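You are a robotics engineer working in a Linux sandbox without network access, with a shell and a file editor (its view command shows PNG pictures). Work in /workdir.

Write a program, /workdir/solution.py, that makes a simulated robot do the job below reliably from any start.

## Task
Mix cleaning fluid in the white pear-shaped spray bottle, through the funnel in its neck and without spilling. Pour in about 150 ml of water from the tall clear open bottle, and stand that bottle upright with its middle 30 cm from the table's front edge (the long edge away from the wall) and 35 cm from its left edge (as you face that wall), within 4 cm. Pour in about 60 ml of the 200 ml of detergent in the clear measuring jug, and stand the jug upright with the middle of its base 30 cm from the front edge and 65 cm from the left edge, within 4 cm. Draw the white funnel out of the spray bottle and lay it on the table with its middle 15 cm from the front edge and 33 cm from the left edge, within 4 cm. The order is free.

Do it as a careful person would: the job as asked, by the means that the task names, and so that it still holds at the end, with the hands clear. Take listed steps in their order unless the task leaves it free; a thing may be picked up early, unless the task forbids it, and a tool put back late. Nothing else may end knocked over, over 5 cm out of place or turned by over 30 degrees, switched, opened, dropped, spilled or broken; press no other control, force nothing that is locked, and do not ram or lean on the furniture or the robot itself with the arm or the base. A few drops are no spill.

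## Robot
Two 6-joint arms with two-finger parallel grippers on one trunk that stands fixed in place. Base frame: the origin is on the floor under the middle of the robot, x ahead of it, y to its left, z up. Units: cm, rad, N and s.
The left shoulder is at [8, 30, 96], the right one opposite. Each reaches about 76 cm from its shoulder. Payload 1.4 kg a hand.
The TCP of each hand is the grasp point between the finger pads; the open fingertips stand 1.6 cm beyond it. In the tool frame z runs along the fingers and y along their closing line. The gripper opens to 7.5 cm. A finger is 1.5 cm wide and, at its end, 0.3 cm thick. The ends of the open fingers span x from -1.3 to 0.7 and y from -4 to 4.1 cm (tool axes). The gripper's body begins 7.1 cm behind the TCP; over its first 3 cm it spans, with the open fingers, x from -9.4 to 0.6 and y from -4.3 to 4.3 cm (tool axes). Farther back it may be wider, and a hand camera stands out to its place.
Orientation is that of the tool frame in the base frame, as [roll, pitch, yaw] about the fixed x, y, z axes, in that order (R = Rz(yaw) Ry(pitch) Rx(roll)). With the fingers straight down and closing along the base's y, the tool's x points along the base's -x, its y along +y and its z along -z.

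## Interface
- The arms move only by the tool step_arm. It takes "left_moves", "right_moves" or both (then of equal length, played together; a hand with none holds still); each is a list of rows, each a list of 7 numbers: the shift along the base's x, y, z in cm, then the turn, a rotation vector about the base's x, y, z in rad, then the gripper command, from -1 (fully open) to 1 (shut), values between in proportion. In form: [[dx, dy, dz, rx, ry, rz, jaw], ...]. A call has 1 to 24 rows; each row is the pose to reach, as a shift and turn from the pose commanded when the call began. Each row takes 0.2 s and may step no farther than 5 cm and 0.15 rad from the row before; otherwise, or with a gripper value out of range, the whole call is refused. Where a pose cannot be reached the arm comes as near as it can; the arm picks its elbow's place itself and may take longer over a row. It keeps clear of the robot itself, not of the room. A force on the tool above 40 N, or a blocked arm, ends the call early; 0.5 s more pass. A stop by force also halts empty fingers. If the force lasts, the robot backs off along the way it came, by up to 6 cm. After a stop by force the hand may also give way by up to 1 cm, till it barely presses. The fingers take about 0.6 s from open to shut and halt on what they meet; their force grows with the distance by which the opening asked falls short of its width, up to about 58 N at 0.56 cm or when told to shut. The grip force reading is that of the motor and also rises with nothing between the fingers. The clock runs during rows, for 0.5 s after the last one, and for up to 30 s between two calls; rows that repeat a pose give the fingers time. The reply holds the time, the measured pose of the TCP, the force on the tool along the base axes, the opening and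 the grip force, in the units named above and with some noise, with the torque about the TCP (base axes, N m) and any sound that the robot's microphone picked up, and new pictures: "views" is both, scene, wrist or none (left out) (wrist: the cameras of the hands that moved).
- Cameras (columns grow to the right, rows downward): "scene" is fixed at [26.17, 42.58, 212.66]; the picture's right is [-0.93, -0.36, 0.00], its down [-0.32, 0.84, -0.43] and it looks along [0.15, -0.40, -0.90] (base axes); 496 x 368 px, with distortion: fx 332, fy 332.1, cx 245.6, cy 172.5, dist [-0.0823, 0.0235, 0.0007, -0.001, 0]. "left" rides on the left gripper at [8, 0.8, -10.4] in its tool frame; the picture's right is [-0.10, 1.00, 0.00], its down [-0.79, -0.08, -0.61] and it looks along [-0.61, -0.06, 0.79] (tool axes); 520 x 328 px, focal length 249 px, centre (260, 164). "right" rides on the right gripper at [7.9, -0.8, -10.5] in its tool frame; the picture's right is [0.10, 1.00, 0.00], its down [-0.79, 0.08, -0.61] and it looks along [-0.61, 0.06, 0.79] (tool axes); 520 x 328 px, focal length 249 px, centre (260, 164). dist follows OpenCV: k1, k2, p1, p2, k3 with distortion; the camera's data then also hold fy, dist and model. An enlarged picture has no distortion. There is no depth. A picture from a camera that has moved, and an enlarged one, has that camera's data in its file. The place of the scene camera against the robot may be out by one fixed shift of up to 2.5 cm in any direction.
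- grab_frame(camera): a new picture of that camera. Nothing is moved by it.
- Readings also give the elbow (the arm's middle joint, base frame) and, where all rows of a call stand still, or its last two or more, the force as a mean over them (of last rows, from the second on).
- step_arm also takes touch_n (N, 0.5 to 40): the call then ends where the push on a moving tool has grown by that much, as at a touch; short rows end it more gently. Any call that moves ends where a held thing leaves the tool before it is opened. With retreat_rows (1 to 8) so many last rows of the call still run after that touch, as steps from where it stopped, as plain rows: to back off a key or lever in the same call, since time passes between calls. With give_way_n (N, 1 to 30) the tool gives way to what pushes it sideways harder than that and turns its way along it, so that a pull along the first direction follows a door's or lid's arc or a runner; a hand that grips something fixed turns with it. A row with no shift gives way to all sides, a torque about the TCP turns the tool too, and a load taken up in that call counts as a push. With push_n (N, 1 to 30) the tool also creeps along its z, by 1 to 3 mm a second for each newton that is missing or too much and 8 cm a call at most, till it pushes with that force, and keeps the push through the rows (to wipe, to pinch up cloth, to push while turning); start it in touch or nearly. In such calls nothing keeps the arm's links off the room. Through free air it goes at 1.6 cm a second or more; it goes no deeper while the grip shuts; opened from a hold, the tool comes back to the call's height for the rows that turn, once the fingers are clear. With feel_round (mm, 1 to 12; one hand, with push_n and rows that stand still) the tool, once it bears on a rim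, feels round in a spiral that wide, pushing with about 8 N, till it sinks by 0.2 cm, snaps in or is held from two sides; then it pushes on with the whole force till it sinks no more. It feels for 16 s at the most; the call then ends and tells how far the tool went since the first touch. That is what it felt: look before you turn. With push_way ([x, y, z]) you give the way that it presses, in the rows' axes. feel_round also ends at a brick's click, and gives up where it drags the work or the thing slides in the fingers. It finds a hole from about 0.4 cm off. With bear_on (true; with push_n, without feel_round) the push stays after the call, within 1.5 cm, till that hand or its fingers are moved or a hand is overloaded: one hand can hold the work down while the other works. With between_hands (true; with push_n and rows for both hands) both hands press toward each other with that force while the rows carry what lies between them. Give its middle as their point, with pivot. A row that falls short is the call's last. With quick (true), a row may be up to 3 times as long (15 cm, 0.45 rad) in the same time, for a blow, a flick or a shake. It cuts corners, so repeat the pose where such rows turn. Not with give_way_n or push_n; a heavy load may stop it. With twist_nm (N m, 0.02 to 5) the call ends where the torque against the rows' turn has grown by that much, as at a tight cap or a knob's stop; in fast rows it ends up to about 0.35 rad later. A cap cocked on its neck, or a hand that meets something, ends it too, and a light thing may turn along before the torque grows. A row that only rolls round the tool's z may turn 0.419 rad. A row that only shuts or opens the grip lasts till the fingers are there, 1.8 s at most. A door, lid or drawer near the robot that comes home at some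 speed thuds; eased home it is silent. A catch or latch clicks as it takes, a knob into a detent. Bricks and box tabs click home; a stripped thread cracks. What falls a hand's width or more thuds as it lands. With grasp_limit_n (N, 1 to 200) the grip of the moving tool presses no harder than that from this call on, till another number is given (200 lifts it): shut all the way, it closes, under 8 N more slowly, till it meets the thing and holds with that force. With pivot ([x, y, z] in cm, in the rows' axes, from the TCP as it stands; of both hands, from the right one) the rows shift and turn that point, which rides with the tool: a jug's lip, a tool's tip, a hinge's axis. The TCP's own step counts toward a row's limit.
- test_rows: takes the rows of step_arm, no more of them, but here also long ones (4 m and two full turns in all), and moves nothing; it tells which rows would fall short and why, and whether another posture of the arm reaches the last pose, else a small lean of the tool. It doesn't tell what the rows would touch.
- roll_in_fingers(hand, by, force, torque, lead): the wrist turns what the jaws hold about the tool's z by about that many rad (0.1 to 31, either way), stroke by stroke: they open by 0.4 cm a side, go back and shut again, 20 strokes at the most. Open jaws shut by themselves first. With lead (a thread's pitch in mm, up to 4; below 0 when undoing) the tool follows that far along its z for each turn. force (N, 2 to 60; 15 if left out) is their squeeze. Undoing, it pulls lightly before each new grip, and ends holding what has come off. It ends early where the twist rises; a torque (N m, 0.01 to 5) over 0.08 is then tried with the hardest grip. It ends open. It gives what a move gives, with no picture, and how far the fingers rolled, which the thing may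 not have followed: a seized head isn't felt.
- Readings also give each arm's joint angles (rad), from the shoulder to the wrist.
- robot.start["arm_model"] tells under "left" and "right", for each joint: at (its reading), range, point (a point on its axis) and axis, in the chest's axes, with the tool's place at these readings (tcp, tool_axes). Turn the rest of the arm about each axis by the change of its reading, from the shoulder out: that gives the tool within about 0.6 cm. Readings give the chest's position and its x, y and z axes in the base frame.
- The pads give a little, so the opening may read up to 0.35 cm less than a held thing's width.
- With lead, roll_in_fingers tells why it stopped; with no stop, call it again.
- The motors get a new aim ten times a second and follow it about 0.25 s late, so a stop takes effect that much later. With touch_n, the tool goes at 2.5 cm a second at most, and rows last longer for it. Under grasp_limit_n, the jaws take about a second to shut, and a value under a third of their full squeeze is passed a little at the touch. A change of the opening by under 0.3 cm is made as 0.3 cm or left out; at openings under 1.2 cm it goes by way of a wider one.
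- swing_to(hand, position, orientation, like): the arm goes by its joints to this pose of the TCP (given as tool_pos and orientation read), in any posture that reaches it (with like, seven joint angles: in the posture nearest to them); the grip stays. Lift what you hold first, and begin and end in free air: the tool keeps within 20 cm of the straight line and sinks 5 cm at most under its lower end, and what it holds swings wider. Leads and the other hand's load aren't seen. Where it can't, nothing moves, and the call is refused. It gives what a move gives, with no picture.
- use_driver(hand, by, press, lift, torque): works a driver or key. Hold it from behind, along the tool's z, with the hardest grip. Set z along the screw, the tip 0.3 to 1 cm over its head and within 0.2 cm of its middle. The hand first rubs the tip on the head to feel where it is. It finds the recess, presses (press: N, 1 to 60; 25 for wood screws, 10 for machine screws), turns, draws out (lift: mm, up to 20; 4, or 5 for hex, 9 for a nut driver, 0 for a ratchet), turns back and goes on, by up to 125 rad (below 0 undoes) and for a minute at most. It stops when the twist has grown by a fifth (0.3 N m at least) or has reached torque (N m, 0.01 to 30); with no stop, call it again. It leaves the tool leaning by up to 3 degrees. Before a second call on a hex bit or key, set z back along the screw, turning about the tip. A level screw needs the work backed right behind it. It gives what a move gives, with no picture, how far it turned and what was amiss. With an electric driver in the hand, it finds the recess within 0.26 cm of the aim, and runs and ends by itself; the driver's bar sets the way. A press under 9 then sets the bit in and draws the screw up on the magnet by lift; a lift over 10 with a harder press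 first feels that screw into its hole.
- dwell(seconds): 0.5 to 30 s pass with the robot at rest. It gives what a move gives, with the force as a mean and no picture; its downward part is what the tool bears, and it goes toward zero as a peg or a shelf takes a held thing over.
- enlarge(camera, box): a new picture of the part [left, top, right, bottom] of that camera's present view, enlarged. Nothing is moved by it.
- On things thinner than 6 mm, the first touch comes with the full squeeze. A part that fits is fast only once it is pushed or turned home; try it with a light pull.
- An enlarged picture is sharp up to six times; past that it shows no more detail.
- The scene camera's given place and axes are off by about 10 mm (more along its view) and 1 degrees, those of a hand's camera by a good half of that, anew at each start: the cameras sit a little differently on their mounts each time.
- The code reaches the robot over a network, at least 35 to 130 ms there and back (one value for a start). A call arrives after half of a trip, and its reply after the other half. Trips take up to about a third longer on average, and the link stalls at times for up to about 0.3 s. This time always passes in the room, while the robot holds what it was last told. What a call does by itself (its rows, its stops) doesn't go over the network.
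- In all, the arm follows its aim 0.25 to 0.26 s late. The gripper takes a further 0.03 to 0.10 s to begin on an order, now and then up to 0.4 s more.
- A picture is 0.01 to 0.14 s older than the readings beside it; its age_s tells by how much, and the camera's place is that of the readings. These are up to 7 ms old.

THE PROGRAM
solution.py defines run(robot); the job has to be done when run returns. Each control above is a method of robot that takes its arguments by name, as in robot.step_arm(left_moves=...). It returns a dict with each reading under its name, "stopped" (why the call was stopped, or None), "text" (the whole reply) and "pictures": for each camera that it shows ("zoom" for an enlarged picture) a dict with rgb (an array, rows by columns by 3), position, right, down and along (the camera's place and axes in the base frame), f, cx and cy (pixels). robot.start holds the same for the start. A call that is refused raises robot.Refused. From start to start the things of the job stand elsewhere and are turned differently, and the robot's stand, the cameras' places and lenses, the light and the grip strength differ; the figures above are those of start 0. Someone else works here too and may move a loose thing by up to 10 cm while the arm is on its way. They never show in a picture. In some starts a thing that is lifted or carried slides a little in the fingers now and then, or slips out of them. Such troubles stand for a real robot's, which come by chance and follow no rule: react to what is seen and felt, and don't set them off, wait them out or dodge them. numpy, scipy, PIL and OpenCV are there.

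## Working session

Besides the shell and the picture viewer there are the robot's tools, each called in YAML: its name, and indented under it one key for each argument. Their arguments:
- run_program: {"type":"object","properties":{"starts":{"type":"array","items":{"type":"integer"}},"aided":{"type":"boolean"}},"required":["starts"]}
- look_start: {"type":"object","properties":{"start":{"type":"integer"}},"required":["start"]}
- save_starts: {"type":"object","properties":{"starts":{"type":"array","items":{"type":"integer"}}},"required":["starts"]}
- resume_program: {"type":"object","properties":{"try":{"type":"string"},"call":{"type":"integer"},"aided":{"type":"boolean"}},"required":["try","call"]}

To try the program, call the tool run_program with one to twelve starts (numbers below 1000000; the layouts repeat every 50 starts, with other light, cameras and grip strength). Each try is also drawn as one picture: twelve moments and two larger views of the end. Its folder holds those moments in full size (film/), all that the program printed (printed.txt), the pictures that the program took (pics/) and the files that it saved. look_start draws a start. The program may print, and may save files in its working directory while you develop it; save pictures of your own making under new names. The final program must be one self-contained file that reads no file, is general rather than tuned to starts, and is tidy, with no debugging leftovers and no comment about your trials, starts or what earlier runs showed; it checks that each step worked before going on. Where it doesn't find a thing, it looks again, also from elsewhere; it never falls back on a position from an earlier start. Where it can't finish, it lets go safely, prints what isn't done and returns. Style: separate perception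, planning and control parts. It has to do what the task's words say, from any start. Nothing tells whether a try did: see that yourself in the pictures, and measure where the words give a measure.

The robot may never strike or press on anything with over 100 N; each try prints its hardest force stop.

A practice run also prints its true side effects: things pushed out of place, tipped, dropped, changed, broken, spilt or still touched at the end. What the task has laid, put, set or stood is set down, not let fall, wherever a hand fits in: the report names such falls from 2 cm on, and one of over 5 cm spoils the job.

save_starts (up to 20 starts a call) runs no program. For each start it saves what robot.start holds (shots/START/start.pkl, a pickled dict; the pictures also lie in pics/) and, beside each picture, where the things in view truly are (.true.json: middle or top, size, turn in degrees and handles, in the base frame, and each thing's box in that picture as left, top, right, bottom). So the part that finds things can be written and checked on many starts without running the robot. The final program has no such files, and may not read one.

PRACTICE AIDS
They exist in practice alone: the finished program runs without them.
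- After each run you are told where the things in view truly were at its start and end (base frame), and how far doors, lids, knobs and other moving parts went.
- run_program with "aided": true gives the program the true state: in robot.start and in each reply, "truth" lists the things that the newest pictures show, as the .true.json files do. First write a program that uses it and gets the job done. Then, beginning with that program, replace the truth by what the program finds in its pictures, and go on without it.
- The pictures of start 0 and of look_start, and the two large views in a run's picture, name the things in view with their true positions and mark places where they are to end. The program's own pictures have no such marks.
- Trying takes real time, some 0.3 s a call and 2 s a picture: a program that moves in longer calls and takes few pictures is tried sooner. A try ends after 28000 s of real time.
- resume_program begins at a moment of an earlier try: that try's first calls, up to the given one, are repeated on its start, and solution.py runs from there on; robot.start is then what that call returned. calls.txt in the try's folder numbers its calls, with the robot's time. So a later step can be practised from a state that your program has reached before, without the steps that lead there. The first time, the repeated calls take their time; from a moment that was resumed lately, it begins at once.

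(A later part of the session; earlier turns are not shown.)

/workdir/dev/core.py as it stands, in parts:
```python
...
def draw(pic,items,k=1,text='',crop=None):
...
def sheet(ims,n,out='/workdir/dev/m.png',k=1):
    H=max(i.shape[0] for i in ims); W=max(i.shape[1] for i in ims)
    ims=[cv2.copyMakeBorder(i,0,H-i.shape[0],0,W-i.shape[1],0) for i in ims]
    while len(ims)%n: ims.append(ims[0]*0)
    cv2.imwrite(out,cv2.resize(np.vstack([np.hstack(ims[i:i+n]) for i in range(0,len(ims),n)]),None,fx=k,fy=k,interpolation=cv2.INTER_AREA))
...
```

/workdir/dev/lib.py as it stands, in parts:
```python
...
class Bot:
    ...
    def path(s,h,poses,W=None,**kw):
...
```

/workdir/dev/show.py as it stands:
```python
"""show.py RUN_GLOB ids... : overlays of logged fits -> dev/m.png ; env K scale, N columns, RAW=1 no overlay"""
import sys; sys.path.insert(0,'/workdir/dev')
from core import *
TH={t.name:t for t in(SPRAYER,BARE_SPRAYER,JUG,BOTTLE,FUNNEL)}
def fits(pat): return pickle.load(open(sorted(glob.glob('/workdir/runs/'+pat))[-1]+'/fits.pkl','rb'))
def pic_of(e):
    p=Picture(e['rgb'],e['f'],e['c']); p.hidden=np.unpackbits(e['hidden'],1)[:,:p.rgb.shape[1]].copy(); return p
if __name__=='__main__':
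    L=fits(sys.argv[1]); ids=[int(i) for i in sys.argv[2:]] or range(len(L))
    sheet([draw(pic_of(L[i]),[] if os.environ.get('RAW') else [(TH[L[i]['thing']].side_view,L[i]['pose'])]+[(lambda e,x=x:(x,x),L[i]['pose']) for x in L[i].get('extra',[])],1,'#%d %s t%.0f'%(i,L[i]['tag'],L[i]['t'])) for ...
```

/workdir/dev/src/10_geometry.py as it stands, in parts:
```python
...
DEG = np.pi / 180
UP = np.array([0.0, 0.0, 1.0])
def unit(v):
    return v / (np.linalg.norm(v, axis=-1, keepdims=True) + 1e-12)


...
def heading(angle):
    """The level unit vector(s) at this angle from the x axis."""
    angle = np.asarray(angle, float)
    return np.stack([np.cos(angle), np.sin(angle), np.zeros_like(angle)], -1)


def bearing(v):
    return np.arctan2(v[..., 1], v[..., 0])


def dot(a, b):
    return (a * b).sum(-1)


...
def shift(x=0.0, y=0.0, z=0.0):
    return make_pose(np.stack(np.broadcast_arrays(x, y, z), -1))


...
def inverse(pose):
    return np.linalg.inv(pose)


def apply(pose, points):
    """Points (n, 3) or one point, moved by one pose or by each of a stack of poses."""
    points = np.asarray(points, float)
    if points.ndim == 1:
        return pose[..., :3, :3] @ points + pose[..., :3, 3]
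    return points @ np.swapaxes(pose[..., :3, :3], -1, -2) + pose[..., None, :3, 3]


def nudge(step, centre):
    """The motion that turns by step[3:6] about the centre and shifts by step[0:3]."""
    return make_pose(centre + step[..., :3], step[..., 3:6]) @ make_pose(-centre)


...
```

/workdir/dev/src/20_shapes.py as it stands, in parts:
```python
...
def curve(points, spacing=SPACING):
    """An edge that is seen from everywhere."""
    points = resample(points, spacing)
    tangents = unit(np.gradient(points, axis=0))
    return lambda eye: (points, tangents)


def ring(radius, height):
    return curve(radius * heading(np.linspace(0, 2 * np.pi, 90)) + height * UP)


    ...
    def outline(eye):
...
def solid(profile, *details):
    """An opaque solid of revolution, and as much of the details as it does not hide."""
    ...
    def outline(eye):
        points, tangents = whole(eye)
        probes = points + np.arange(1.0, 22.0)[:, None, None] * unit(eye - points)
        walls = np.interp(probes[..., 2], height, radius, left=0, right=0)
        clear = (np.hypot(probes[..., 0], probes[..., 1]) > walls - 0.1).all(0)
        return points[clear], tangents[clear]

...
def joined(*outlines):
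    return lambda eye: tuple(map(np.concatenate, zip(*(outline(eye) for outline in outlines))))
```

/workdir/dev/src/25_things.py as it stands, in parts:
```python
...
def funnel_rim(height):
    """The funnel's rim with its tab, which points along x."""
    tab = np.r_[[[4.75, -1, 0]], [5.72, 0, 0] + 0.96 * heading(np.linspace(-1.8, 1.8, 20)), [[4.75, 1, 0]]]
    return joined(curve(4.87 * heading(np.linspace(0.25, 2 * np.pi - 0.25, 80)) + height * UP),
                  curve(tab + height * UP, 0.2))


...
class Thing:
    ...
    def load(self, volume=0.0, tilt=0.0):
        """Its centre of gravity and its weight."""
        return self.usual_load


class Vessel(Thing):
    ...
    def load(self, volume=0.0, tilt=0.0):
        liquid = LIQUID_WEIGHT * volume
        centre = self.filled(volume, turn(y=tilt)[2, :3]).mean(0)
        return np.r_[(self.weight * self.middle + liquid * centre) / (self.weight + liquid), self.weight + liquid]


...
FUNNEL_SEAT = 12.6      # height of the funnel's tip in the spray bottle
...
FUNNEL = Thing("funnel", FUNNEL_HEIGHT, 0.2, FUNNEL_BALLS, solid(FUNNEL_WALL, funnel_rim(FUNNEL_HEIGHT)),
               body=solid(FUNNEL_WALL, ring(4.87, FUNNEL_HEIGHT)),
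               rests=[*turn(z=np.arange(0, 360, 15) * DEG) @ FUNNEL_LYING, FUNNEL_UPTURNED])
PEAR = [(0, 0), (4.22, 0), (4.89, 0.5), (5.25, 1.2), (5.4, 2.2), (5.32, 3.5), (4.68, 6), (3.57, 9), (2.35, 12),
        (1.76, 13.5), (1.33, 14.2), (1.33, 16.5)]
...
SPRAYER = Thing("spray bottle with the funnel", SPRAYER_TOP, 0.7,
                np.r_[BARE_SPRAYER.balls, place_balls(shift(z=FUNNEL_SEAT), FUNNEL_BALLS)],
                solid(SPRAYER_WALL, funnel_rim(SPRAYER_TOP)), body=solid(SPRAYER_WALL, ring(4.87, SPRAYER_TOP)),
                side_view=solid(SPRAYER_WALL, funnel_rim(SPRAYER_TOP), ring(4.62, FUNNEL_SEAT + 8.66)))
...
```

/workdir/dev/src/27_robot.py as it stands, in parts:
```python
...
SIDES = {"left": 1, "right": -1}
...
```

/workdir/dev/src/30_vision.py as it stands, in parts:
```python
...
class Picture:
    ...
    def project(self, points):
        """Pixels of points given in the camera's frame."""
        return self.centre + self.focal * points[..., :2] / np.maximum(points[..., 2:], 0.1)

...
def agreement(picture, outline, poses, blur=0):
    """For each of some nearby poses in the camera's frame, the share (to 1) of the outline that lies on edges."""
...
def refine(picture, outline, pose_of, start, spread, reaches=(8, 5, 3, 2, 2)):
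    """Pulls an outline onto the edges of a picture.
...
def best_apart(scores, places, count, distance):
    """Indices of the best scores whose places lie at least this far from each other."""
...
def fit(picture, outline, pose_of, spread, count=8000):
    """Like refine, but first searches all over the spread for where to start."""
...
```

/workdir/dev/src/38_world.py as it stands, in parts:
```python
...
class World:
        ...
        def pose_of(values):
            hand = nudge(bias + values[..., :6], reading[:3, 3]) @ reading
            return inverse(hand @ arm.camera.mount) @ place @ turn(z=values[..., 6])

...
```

View /workdir/dev/m.png

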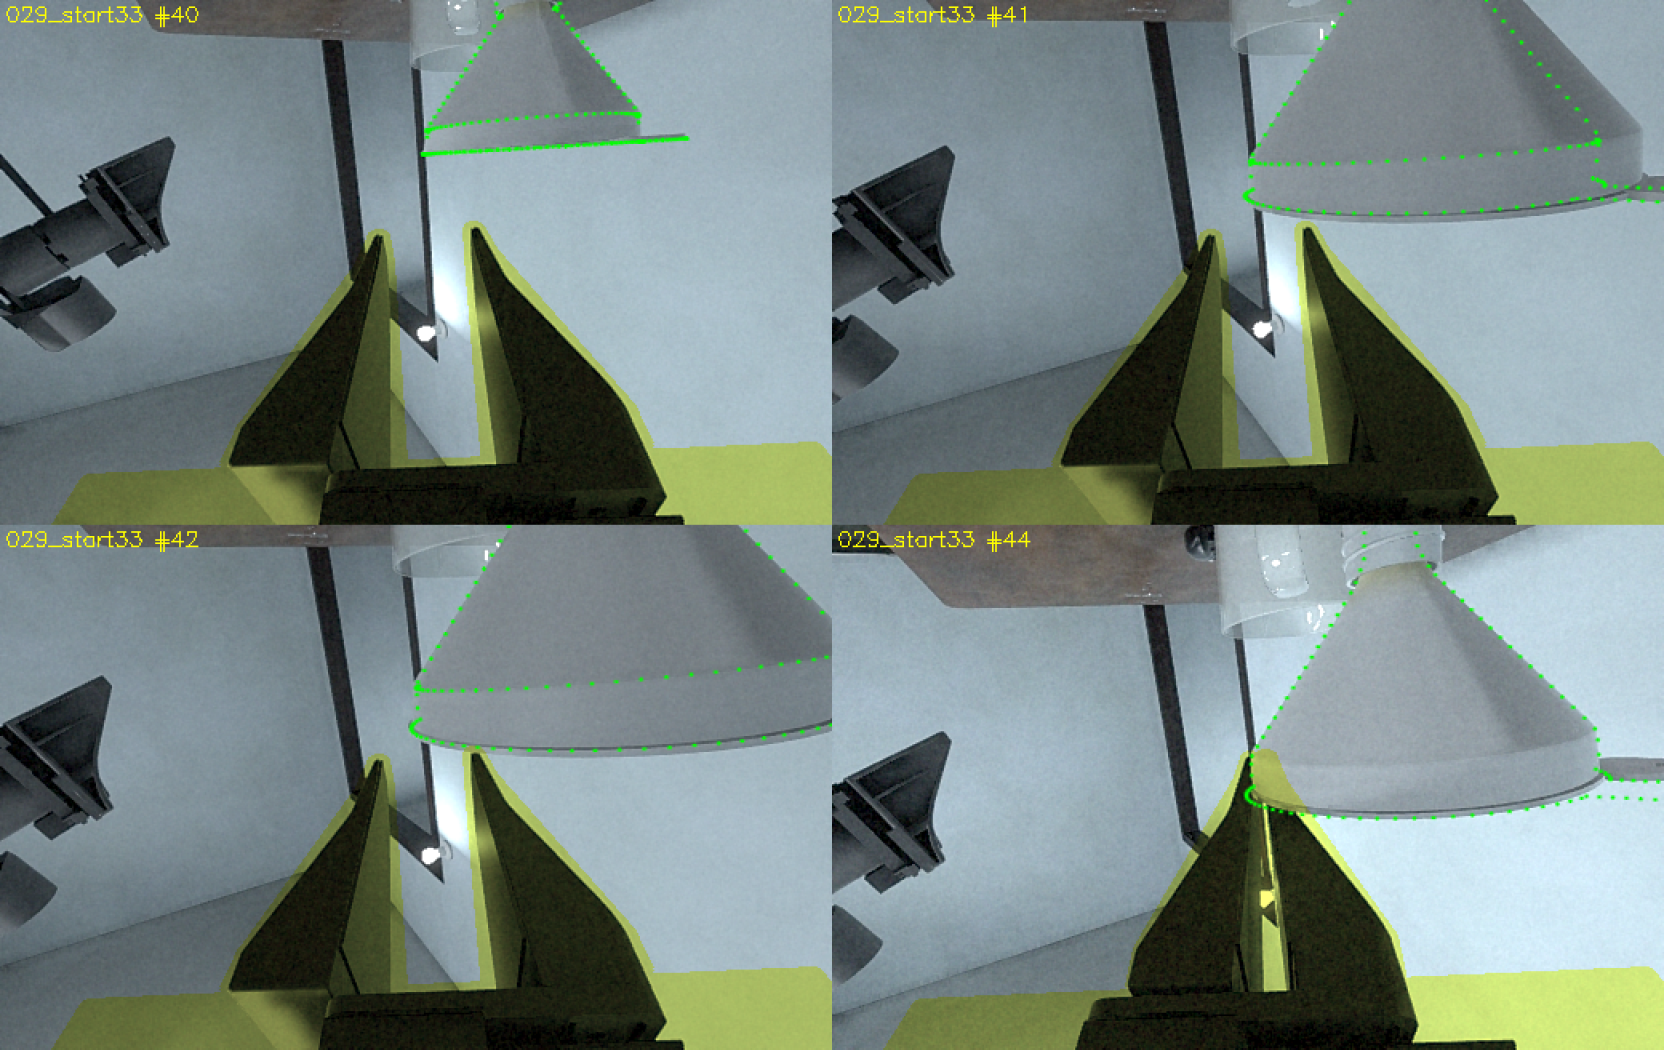

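```bash
cd /workdir; cat > dev/t_prof.py <<'E'
import sys; sys.path.insert(0,'/workdir/dev')
from show import *
# rectify pictures onto the plane through the axis that faces the eye
ims=[]
for run,i in (('029_start33',40),('029_start33',45)):
    e=fits(run)[i]; p=pic_of(e); T=e['pose']; z0=FUNNEL_SEAT if e['thing']!='funnel' else 0
    eye=inverse(T)[:3,3]; side=heading(bearing(eye)+np.pi/2); print(eye, bearing(eye)/DEG)
    u,v=np.meshgrid(np.arange(-7.5,7.5,.01),np.arange(10.5,5.5,-.01))
    P=u[...,None]*side+(v+z0)[...,None]*UP
    px=p.project(apply(T,P.reshape(-1,3))).reshape(*u.shape,2).astype('f4')
    im=cv2.remap(p.rgb,px[...,0],px[...,1],cv2.INTER_CUBIC); im=np.clip((im-110)*2.5+60,0,255).astype('u1').copy()
    for h in (8.5,9,9.5,10): cv2.line(im,(0,int((10.5-h)*100)),(60,int((10.5-h)*100)),(255,0,0)); cv2.line(im,(1440,int((10.5-h)*100)),(1500,int((10.5-h)*100)),(255,0,0))
    for r in range(-7,8): cv2.line(im,(750+100*r,0),(750+100*r,40),(255,0,0))
    ims.append(im)
cv2.imwrite('/workdir/dev/m.png',np.vstack(ims)[...,::-1])
E
python dev/t_prof.py
```

```text
[12.42 16.07 22.35] 52.30802362059748
[ 7.01 11.13  7.55] 57.81153776899511
```

View /workdir/dev/m.png

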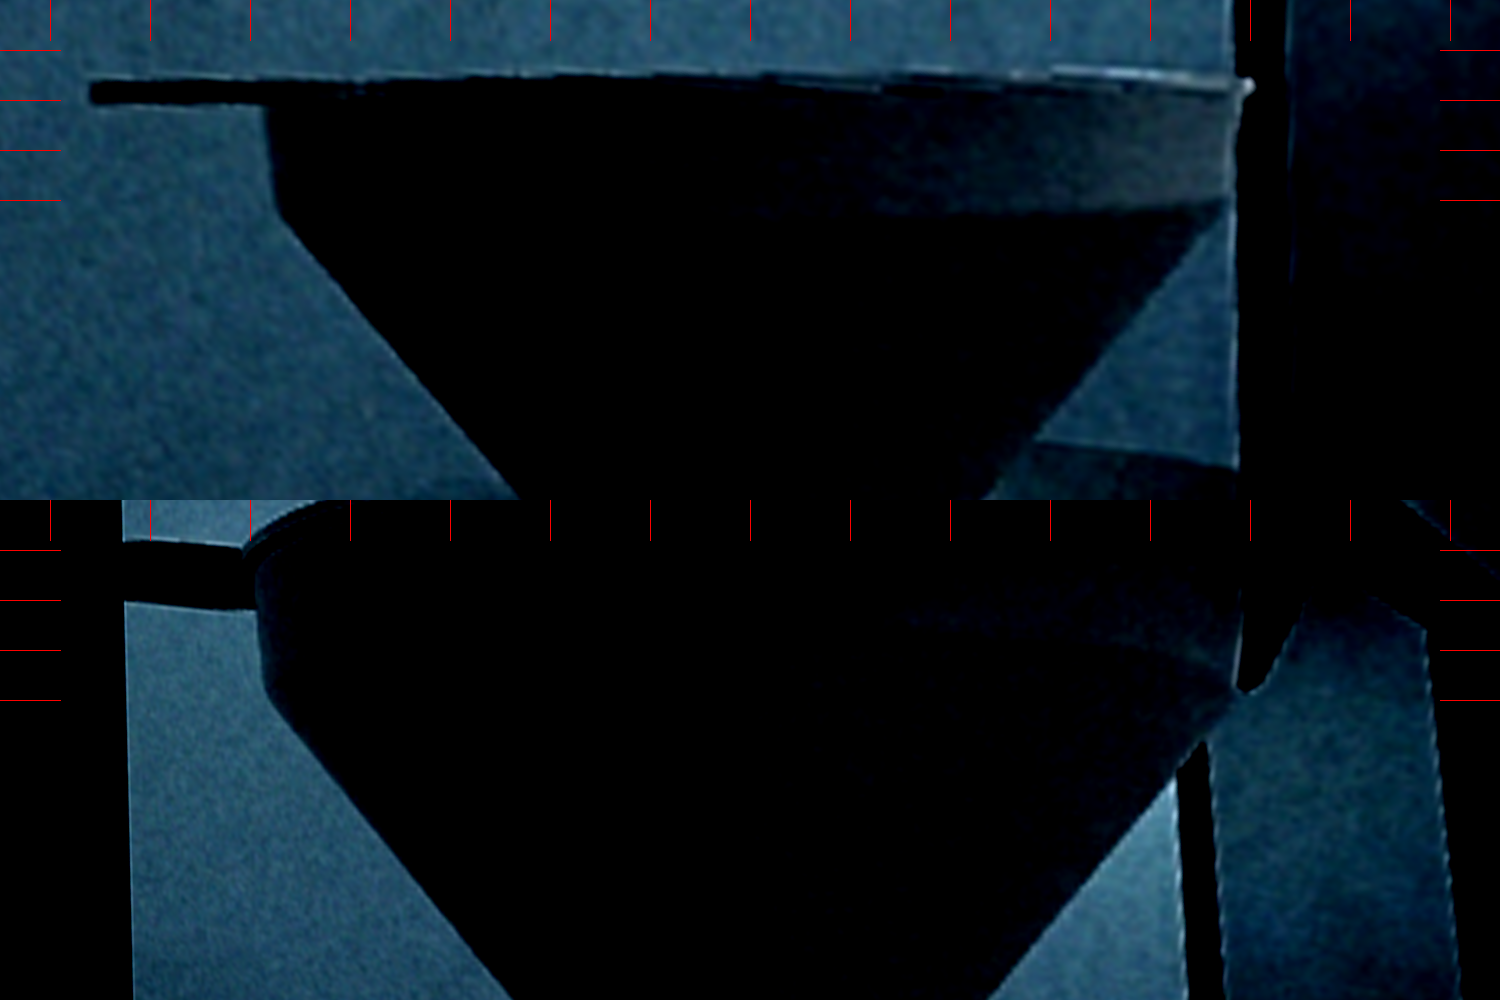

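```bash
cd /workdir; cat > dev/t_close.py <<'E'
import sys; sys.path.insert(0,'/workdir/dev')
from show import *
import time
data=[]
for d in sorted(glob.glob('/workdir/runs/02[89]_start*')):
    run=os.path.basename(d); L=fits(run)
    for i,e in enumerate(L):
        if e['tag'] in SIDES and e['thing'] in (SPRAYER.name,FUNNEL.name) and e['f']<300:
            z0=FUNNEL_SEAT*(e['thing']!='funnel'); eye=inverse(e['pose'])[:3,3]-z0*UP
            if np.hypot(*eye[:2])<23: data.append(dict(e,run=run,i=i,z0=z0,dist=np.hypot(*eye[:2])))
print(len(data))
S=np.array([.8,.8,.6]+[3*DEG]*2+[6*DEG])
for e in data:
    p=pic_of(e); th=TH[e['thing']]; T=e['pose']; c=np.array([0,0,8.+e['z0']]); q0=agreement(p,th.side_view,T[None])[0]; q=q0
    for k in (1,.6,.3):
        v,q1=fit(p,th.side_view,lambda s:T@nudge(s,c),S*k,8000)
        if q1>q: T,q=T@nudge(v,c),q1
    e['best']=T; e['q']=q; e['q0']=q0; e['off']=np.linalg.norm(apply(T,c)-apply(e['pose'],c))
pickle.dump(data,open('/workdir/dev/close.pkl','wb'))
for e in data:
    if e['off']>0.35 or e['q']<0.5: print(e['run'],e['i'],e['thing'][:3],'d%.0f q %.2f->%.2f off %.2f'%(e['dist'],e['q0'],e['q'],e['off']))
E
time python dev/t_close.py
```

```text
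119
028_start18 39 spr d13 q 0.58->0.66 off 0.43
028_start19 62 spr d13 q 0.58->0.67 off 1.15
028_start20 50 spr d15 q 0.39->0.72 off 1.58
029_start21 51 spr d12 q 0.45->0.48 off 0.06
029_start21 53 spr d12 q 0.65->0.72 off 0.52
029_start21 54 spr d13 q 0.69->0.75 off 0.42
029_start21 58 spr d13 q 0.62->0.69 off 0.40
029_start21 59 spr d20 q 0.65->0.68 off 0.96
029_start21 61 spr d12 q 0.61->0.62 off 0.48
029_start30 62 fun d15 q 0.48->0.57 off 0.87
029_start31 58 spr d13 q 0.44->0.45 off 0.10
029_start31 59 spr d13 q 0.42->0.42 off 0.00
029_start32 43 spr d14 q 0.48->0.48 off 0.00
029_start33 41 spr d14 q 0.44->0.44 off 0.00
029_start33 43 spr d13 q 0.44->0.51 off 0.80
real	0m54.120s
user	0m52.132s
sys	0m2.465s
```

```bash
cd /workdir; cat > dev/t_prof2.py <<'E'
import sys; sys.path.insert(0,'/workdir/dev')
from show import *
data=[e for e in pickle.load(open('/workdir/dev/close.pkl','rb')) if e['q']>0.55][::2]
for e in data: e['p']=pic_of(e); e['T']=e['best']@shift(z=e['z0'])
names='r0 r1 h1 r2 h2 r3 h3 hc ht rs1 rs2'.split()
x=np.array([1.08,4.6,8.55,4.66,9.55,4.87,9.7,8.66,9.7,.5,.72])
def model(x,stem):
    r0,r1,h1,r2,h2,r3,h3,hc,ht,rs1,rs2=x
    tab = np.r_[[[4.75, -1, 0]], [5.72, 0, 0] + 0.96 * heading(np.linspace(-1.8, 1.8, 20)), [[4.75, 1, 0]]]
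    wall=([(0,0),(rs1,0),(rs2,3.2)] if stem else [(r,h-FUNNEL_SEAT) for r,h in PEAR[6:]])+[(r0,3.95),(r1,h1),(r2,h2)]
    return solid(wall,curve(r3 * heading(np.linspace(0.25, 2 * np.pi - 0.25, 80)) + h3 * UP),curve(tab + ht * UP, 0.2),ring(r1+.02,hc))
def score(x,update=False):
    m=[model(x,0),model(x,1)]; qs=[]
    for e in data:
        T=e['T']; c=8*UP
        v,q=refine(e['p'],m[e['z0']==0],lambda s:T@nudge(s,c),np.zeros(6),[.5]*3+[3*DEG]*2+[8*DEG],(4,3,2,2)); qs.append(q)
        if update: e['T']=T@nudge(v,c)
    return np.mean(qs)
score(x,True); best=score(x); print(len(data),best)
for step in (.08,.05,.03,.02):
    for k in range(len(x)):
        if names[k]=='h3': continue
        for s in (1,-1):
            ok=False
            while True:
                y=x.copy(); y[k]+=s*step; q=score(y)
                if q>best+0.0007: x,best,ok=y,q,True
                else: break
            if ok: break
    score(x,True); best=score(x); print(step,'%.3f'%best,dict(zip(names,x.round(2).tolist())),flush=True)
E
time python dev/t_prof2.py
```

```text
54 0.6641571590053597
0.08 0.693 {'r0': 0.92, 'r1': 4.6, 'h1': 8.55, 'r2': 4.9, 'h2': 9.55, 'r3': 4.87, 'h3': 9.7, 'hc': 8.66, 'ht': 9.7, 'rs1': 0.5, 'rs2': 0.8}
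0.05 0.701 {'r0': 0.92, 'r1': 4.6, 'h1': 8.45, 'r2': 4.95, 'h2': 9.55, 'r3': 4.87, 'h3': 9.7, 'hc': 8.66, 'ht': 9.7, 'rs1': 0.5, 'rs2': 0.8}
0.03 0.703 {'r0': 0.92, 'r1': 4.57, 'h1': 8.45, 'r2': 4.95, 'h2': 9.55, 'r3': 4.87, 'h3': 9.7, 'hc': 8.66, 'ht': 9.7, 'rs1': 0.5, 'rs2': 0.8}
0.02 0.704 {'r0': 0.92, 'r1': 4.57, 'h1': 8.45, 'r2': 4.95, 'h2': 9.57, 'r3': 4.87, 'h3': 9.7, 'hc': 8.66, 'ht': 9.7, 'rs1': 0.5, 'rs2': 0.8}
real	0m24.312s
user	0m24.221s
sys	0m0.280s
```

```bash
cd /workdir; cat > dev/t_prof3.py <<'E'
import sys; sys.path.insert(0,'/workdir/dev')
from show import *
import time
data=pickle.load(open('/workdir/dev/close.pkl','rb'))
def thinned(outline,k): return lambda eye: tuple(a[::k] for a in outline(eye))
CONE=[(1.0,3.95),(4.58,8.5),(4.7,9.55)]
det=lambda z:thinned(joined(funnel_rim(z+9.68),ring(4.62,z+8.62)),3)
NEW={0:solid([(0,0),(.5,0),(.76,3.2)]+CONE,det(0)),FUNNEL_SEAT:solid(PEAR+[(r,h+FUNNEL_SEAT) for r,h in CONE],det(FUNNEL_SEAT))}
OLD={0:FUNNEL.side_view,FUNNEL_SEAT:SPRAYER.side_view}
def fit2(picture, outline, pose_of, spread, count=5000):
    rng=np.random.default_rng(0)
    draws = np.r_[np.zeros((1, len(spread))), rng.normal(0, 1.2, (count, len(spread)))]
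    for blur, jitter in ((6,0.35),(2.5,0)):
        poses = pose_of(draws * spread)
        scores = agreement(picture, outline, poses, blur) - 0.0025/blur * dot(draws, draws)
        if jitter: draws=np.r_[draws[:1],np.repeat(draws[np.argsort(-scores)[:50]],count//50,0)+rng.normal(0,jitter,(count,len(spread)))]
    middle = outline(inverse(poses[0])[:3, 3])[0].mean(0)
    fits = [refine(picture, outline, pose_of, draws[index] * spread, spread, (10, 7, 5, 3, 2, 2))
            for index in best_apart(scores, apply(poses, middle), 6, 0.4)]
    return max(fits, key=lambda each: each[1] - 0.004 * np.sum((each[0] / spread) ** 2))
if __name__=='__main__':
  S=np.array([1,1,.4]+[1.3*DEG]*2+[2.4*DEG]); res={}; qs={}
  sel=[e for e in data if e['q']<0.66 or e['off']>.3]; print(len(sel)); ims=[]
  for e in sel:
    p=pic_of(e); T=e['best']; c=np.array([0,0,8.+e['z0']]); o=NEW[e['z0']]; q=0
    for k in (1.5,.7):
        v,q1=fit2(p,o,lambda s:T@nudge(s,c),S*k*[1,1,1.5,2,2,3])
        if q1>q: T,q=T@nudge(v,c),q1
    if q<.62: ims.append(draw(p,[(o,T)],1,'%s %d %.2f'%(e['run'],e['i'],q)))
    for name,f,m in (('old',fit,OLD),('newmodel',fit,NEW),('both',fit2,NEW)):
        rng=np.random.default_rng(e['i'])
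        for k in range(3):
            T1=T@nudge(rng.normal(0,1,6)*[.7,.7,.4,1.3*DEG,1.3*DEG,3*DEG],c); v,q=f(p,m[e['z0']],lambda s:T1@nudge(s,c),S)
            res.setdefault(name,[]).append(np.linalg.norm(apply(T1@nudge(v,c),c)-apply(T,c))); qs.setdefault(name,[]).append(q)
  for n,r in res.items(): print(n,np.percentile(r,[50,75,90,97,100]).round(2),np.percentile(qs[n],[0,5,50]).round(2))
  sheet(ims[:9],3)
E
time python dev/t_prof3.py
```

```text
62
old [0.12 0.22 0.33 0.63 1.58] [0.36 0.44 0.6 ]
newmodel [0.06 0.13 0.22 0.33 3.07] [0.4  0.44 0.57]
both [0.06 0.12 0.23 0.44 1.05] [0.4  0.44 0.57]
real	1m39.504s
user	1m38.776s
sys	0m3.788s
```

View /workdir/dev/m.png

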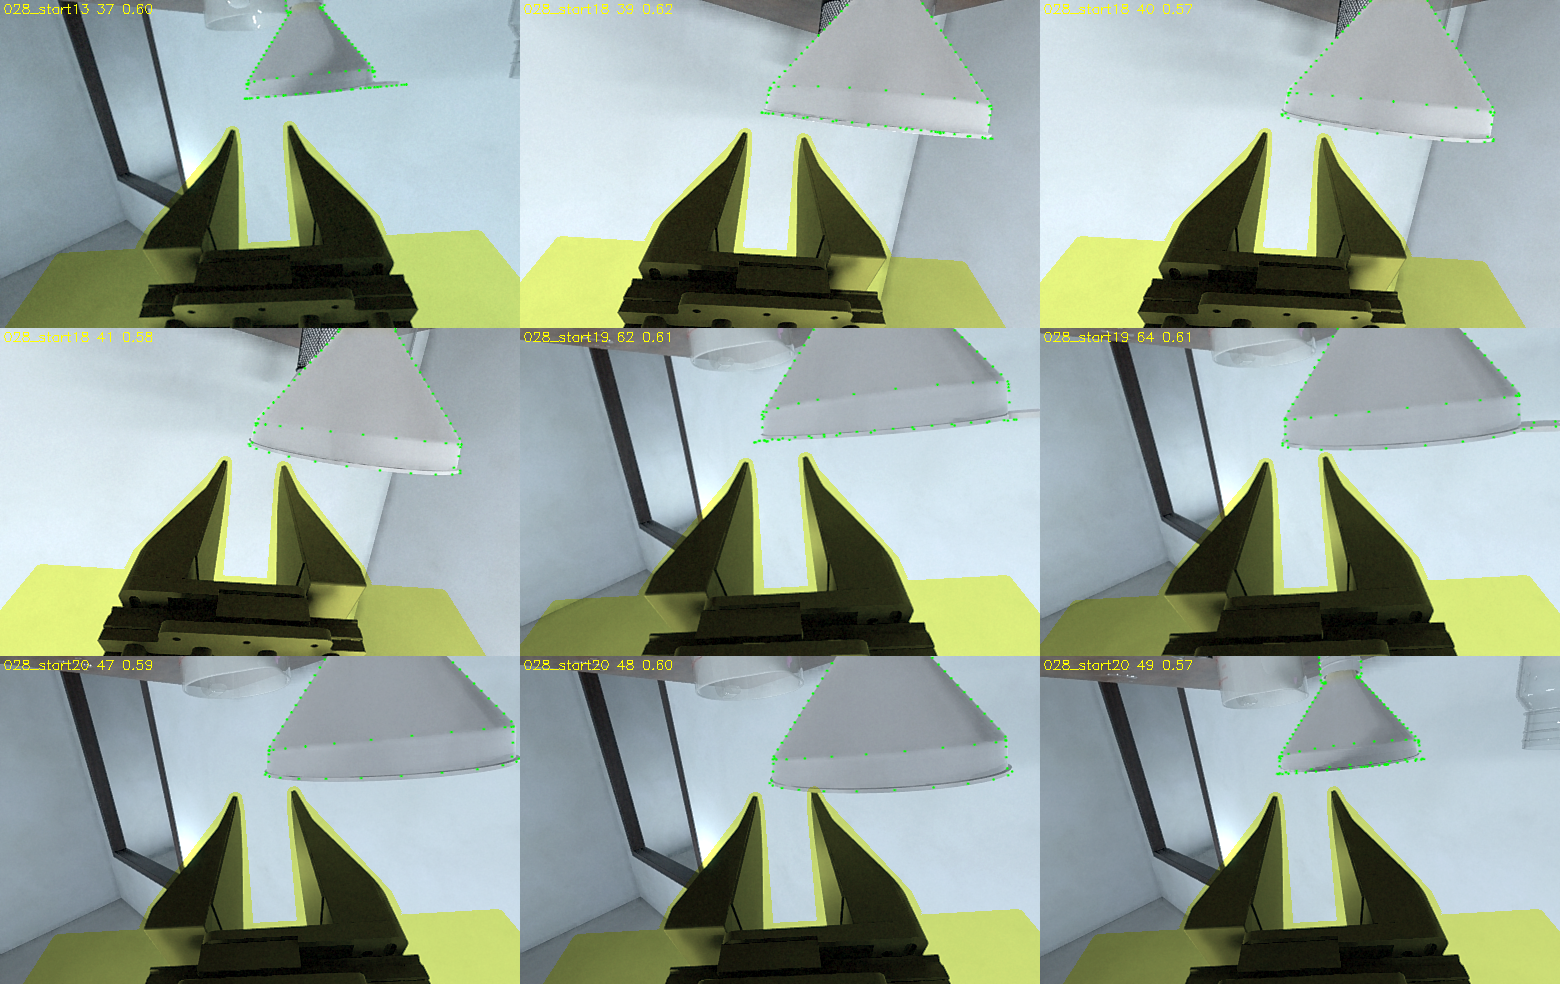

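```bash
cd /workdir; cat > dev/t_prof4.py <<'E'
import sys; sys.path.insert(0,'/workdir/dev')
from t_prof3 import *
def near_side(outline):
    def part(eye):
        points, tangents = outline(eye)
        kept = (points[:, :2] @ eye[:2] > dot(points[:, :2], points[:, :2])) | (unit(eye - points)[:, 2] > 0.2)
        return points[kept][::2], tangents[kept][::2]
    return part
det=lambda z:near_side(joined(ring(4.85,z+9.68),ring(4.62,z+8.62)))
NEW={0:solid([(0,0),(.5,0),(.76,3.2)]+CONE,det(0)),FUNNEL_SEAT:solid(PEAR+[(r,h+FUNNEL_SEAT) for r,h in CONE],det(FUNNEL_SEAT))}
def fit3(picture, outline, pose_of, spread, count=8000):
    rng=np.random.default_rng(0)
    draws = np.r_[np.zeros((1, len(spread))), rng.normal(0, 1.2, (count, len(spread)))]
    rough = agreement(picture, outline, pose_of(draws * spread), 6) - 0.0004 * dot(draws, draws)
    draws=np.r_[draws,np.repeat(draws[np.argsort(-rough)[:40]],100,0)+rng.normal(0,.3,(4000,len(spread)))]
    poses = pose_of(draws * spread)
    scores = agreement(picture, outline, poses, 2.5) - 0.001 * dot(draws, draws)
    middle = outline(inverse(poses[0])[:3, 3])[0].mean(0)
    fits = [refine(picture, outline, pose_of, draws[index] * spread, spread, (10, 7, 5, 3, 2, 2))
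            for index in best_apart(scores, apply(poses, middle), 6, 0.6)]
    return max(fits, key=lambda each: each[1] - 0.004 * np.sum((each[0] / spread) ** 2))
S=np.array([1,1,.4]+[1.3*DEG]*2+[2.4*DEG]); res={}; qs={}
sel=[e for e in data if e['q']<0.66 or e['off']>.3]; print(len(sel)); ims=[]
for e in sel:
    p=pic_of(e); T=e['best']; c=np.array([0,0,8.+e['z0']]); o=NEW[e['z0']]; q=0
    for k in (1.5,.7):
        v,q1=fit3(p,o,lambda s:T@nudge(s,c),S*k*[1,1,1.5,2,2,3])
        if q1>q: T,q=T@nudge(v,c),q1
    ims.append((q,draw(p,[(o,T)],1,'%s %d %.2f'%(e['run'],e['i'],q))))
    for name,f,m in (('newmodel',fit,NEW),('both',fit3,NEW)):
        rng=np.random.default_rng(e['i'])
        for k in range(3):
            T1=T@nudge(rng.normal(0,1,6)*[.9,.9,.5,1.6*DEG,1.6*DEG,3*DEG],c); v,q=f(p,m[e['z0']],lambda s:T1@nudge(s,c),S)
            res.setdefault(name,[]).append(np.linalg.norm(apply(T1@nudge(v,c),c)-apply(T,c))); qs.setdefault(name,[]).append(q)
for n,r in res.items(): print(n,np.percentile(r,[50,75,90,97,99,100]).round(2),np.percentile(qs[n],[0,5,50]).round(2))
sheet([i for _,i in sorted(ims,key=lambda x:x[0])[:6]],3)
E
time python dev/t_prof4.py; grep -n "scene: S\|shut left F\|shut right F" runs/029_start21/debug.txt | cut -c1-170
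```

```text
62
newmodel [0.1  0.17 0.3  0.51 0.66 1.  ] [0.44 0.47 0.6 ]
both [0.09 0.17 0.31 0.5  0.67 1.  ] [0.41 0.48 0.6 ]
3:  7.8   scene: S q0.93 [ 22.7  -47.42] yaw -82 
110:407.5 shut right F 0.0 [ 56.8  -9.  115. ] az5 pitch26 off [ 0.2 -0.3  0.5] [ 0.1 -1.  -0.6]
118:432.5 shut right F 0.0 [ 55.8  -8.9 115.3] az-3 pitch25 off [ 0.1 -0.1  0.8] [ 0.2 -2.1 -0.2]
126:462.9 shut right F 0.35 [ 52.4  -1.7 114.5] az55 pitch27 off [ 0.  -0.   0.1] [-0.4 -0.  -0.1]
real	1m43.587s
user	1m41.959s
sys	0m5.520s
```

View /workdir/dev/m.png

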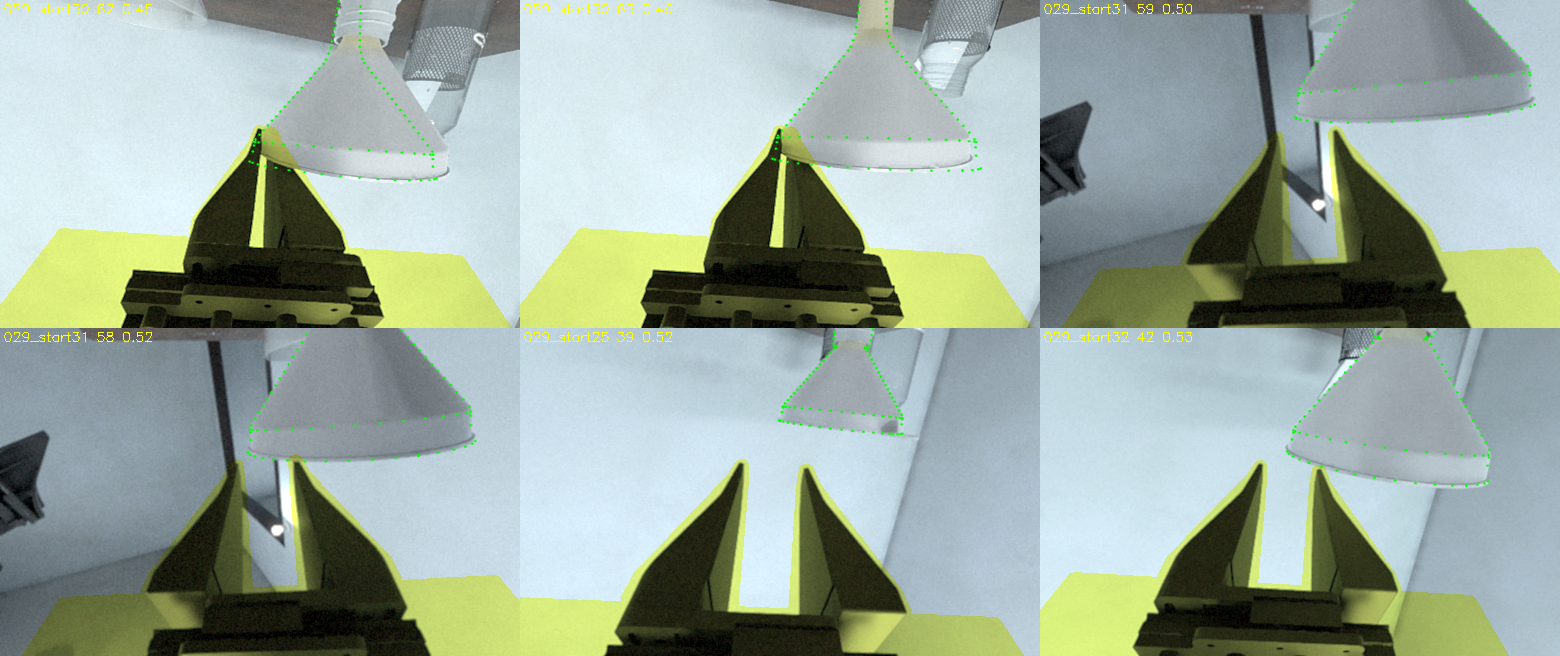

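```bash
cd /workdir; sed -n '1,/^S=np/p' dev/t_prof4.py > dev/t_prof5.py; cat >> dev/t_prof5.py <<'E'
ims=[]
for e in data:
    if e['z0']: continue
    p=pic_of(e); T=e['pose']; c=np.array([0,0,8.]); o=NEW[0]
    v,q=fit3(p,o,lambda s:T@nudge(s,c),np.array([1,1,.8,8*DEG,8*DEG,DEG]),20000)
    if np.abs(v[3:5]).max()>3*DEG or np.abs(v[:3]).max()>.5:
        print(e['run'],e['i'],v[:3].round(1),(v[3:]/DEG).round(0),'%.2f'%q); ims.append(draw(p,[(o,T@nudge(v,c))],1,'%s %d %.2f'%(e['run'],e['i'],q)))
sheet(ims[-6:],3)
E
python dev/t_prof5.py;  grep -A12 "draw the funnel" runs/029_start30/debug.txt | cut -c1-170; grep -h "HOLD" runs/029_start*/debug.txt | grep "held F" | cut -c1-150
```

```text
028_start21 50 [ 0.2  0.1 -0.1] [-2.  3.  0.] 0.86
029_start21 63 [ 0.3  0.1 -0.2] [-1.  4. -0.] 0.72
029_start27 47 [ 0.   0.  -0.1] [1. 3. 0.] 0.70
029_start30 62 [ 0.5  0.5 -0.7] [ 9.  2. -0.] 0.56
029_start30 63 [ 0.7  0.8 -1. ] [13.  1. -0.] 0.71
029_start30 64 [ 0.7  1.4 -0.9] [11.  2.  0.] 0.78
029_start30 66 [ 0.7  1.5 -0.9] [11.  2. -0.] 0.77
029_start30 67 [ 0.2 -0.5 -0.3] [ 5.  1. -0.] 0.76
029_start32 44 [ 0.2 -0.2 -0.1] [3. 3. 0.] 0.57
029_start33 46 [-0.2 -0.3 -0.2] [ 3. -2. -0.] 0.74
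361.8 plan draw the funnel right cost 0.6 [ 51.3 -14.1 114.4] az0 pitch26
365.9 sight right S #59 q0.59/0.59/0.13 surprise 0.73 bias [ 1.2 -1.1 -0.7] [ 4.1  2.1 -1.7]
369.2 sight right S #60 q0.56/0.56/0.44 surprise 0.46 bias [ 0.9 -1.1 -0.9] [ 4.7  2.3 -1.6]
372.6 sight right S #61 q0.54/0.54/0.54 surprise 0.17 bias [ 1.  -1.3 -0.9] [ 4.9  2.2 -1.7]
378.7 shut right F 0.43 [ 51.4 -13.9 114.7] az0 pitch26 off [ 0.2 -0.   0.2] [-0.5 -1.  -0.2]
378.7 held F #62 q0.48/0.48/0.27 HOLD [ 0.3  0.6 -0.8] [6.4 0.7 1.4] tilt 6.4/7 err [ 0.8 -0.4  0.9]
381.4 held F #63 q0.60/0.60/0.23 HOLD [ 0.1  0.1 -0.4] [ 5.9 -4.6  0.4] tilt 13.3/9 err [ 1.3 -0.4  1.3]
392.4 held F #64 q0.56/0.56/0.54  tilt 65.2/78 err [-1.7  2.2 -1. ]
392.4   scene: B q0.94 [ 19.64 -49.8 ] yaw 89 MOVED [-1.4 -0.8 -0. ] [0. 0. 0.] #65
392.4 TROUBLE the spray bottle has moved
392.4 held F #66 q0.57/0.57/0.54  tilt 65.2/78 err [-1.7  2.2 -1. ]
394.4 held F #67 q0.57/0.57/0.50 HOLD [-0.3 -1.1  0.7] [-7.   1.  -3.5] tilt 69.8/78 err [-0.8  0.5 -0.1]
398.3 let go right [42.7 10.7 99.6] az68 pitch50 miss [0.3 0.4 1. ] [ 1.  -1.4 -0.1] trim [ 0. -0. -0.] [-0.  0. -0.] [86.5, 103.4]
462.9 held F #63 q0.75/0.75/0.45 HOLD [-0.2 -0.2  0.1] [-0.7  0.7 -0.8] tilt 1.0/6 err [ 1.1  1.2 -0.2]
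734.1 held F #107 q0.55/0.55/0.15 HOLD [-0.4  0.3 -0.6] [-2.3 -6.   4.8] tilt 6.4/6 err [-0.2 -0.  -0. ]
738.2 held F #108 q0.73/0.73/0.64 HOLD [-0.2  0.  -0.1] [-0.4 -1.4  2.8] tilt 6.0/3 err [-0.   0.3  0. ]
331.9 held F #47 q0.73/0.73/0.66 HOLD [-0.3  0.1 -0.1] [-0.4 -1.4  1. ] tilt 1.5/4 err [0.5 0.2 0. ]
335.3 held F #48 q0.79/0.79/0.66 HOLD [ 0.1 -0.  -0.1] [ 1.9 -2.5 -0.3] tilt 5.9/4 err [0.3 0.5 0.1]
285.7 held F #42 q0.64/0.64/0.28 HOLD [ 0.2  0.1 -0.4] [-3.6 -3.8  1.4] tilt 5.2/5 err [-0.1 -0.2  0. ]
289.3 held F #43 q0.76/0.76/0.58 HOLD [ 0.1  0.1 -0.1] [-1.7 -1.4 -0.8] tilt 12.5/12 err [-0.1  0.   0.1]
294.6 held F #44 q0.67/0.67/0.60 HOLD [ 0.1 -0.2  0.1] [ 2.7 -0.4  0.9] tilt 63.1/64 err [-0.2  0.2  0.2]
342.3 held F #53 q0.68/0.68/0.28 HOLD [-0.3 -0.3 -0.5] [4.  2.5 1.3] tilt 4.7/5 err [-0.1  0.1  0.2]
301.1 held F #47 q0.70/0.70/0.39 HOLD [-0.4  0.1 -0.1] [ 2.5 -1.   1.2] tilt 2.7/3 err [0.5 0.1 0. ]
304.4 held F #48 q0.75/0.75/0.62 HOLD [-0.1  0.  -0.1] [ 2.5 -2.5  0.4] tilt 12.2/10 err [ 0.3 -0.3  0.2]
378.7 held F #62 q0.48/0.48/0.27 HOLD [ 0.3  0.6 -0.8] [6.4 0.7 1.4] tilt 6.4/7 err [ 0.8 -0.4  0.9]
381.4 held F #63 q0.60/0.60/0.23 HOLD [ 0.1  0.1 -0.4] [ 5.9 -4.6  0.4] tilt 13.3/9 err [ 1.3 -0.4  1.3]
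394.4 held F #67 q0.57/0.57/0.50 HOLD [-0.3 -1.1  0.7] [-7.   1.  -3.5] tilt 69.8/78 err [-0.8  0.5 -0.1]
383.8 held F #60 q0.66/0.66/0.50 HOLD [-0.3 -0.4 -0. ] [ 1.2 -2.1  1.5] tilt 2.5/3 err [ 0.6  0.1 -0. ]
397.1 held F #62 q0.86/0.86/0.71 HOLD [0.1 0.  0. ] [ 2.2  0.6 -0.3] tilt 65.8/71 err [ 2.2  0.3 -0.8]
329.4 held F #44 q0.56/0.56/0.33 HOLD [-0.2  0.3 -0.4] [ 1.6 -4.5  1. ] tilt 4.8/6 err [-0.1 -0.2 -0.1]
315.7 held F #44 q0.65/0.65/0.49 HOLD [ 0.1  0.3 -0.1] [ 0.7 -1.7  0.6] tilt 1.8/0 err [-0.9  0.9  0. ]
326.6 held F #46 q0.64/0.64/0.13 HOLD [-0.3 -0.3  0.2] [-3.8 -0.5 -0.2] tilt 67.6/69 err [-0.8  0.5  0. ]
```

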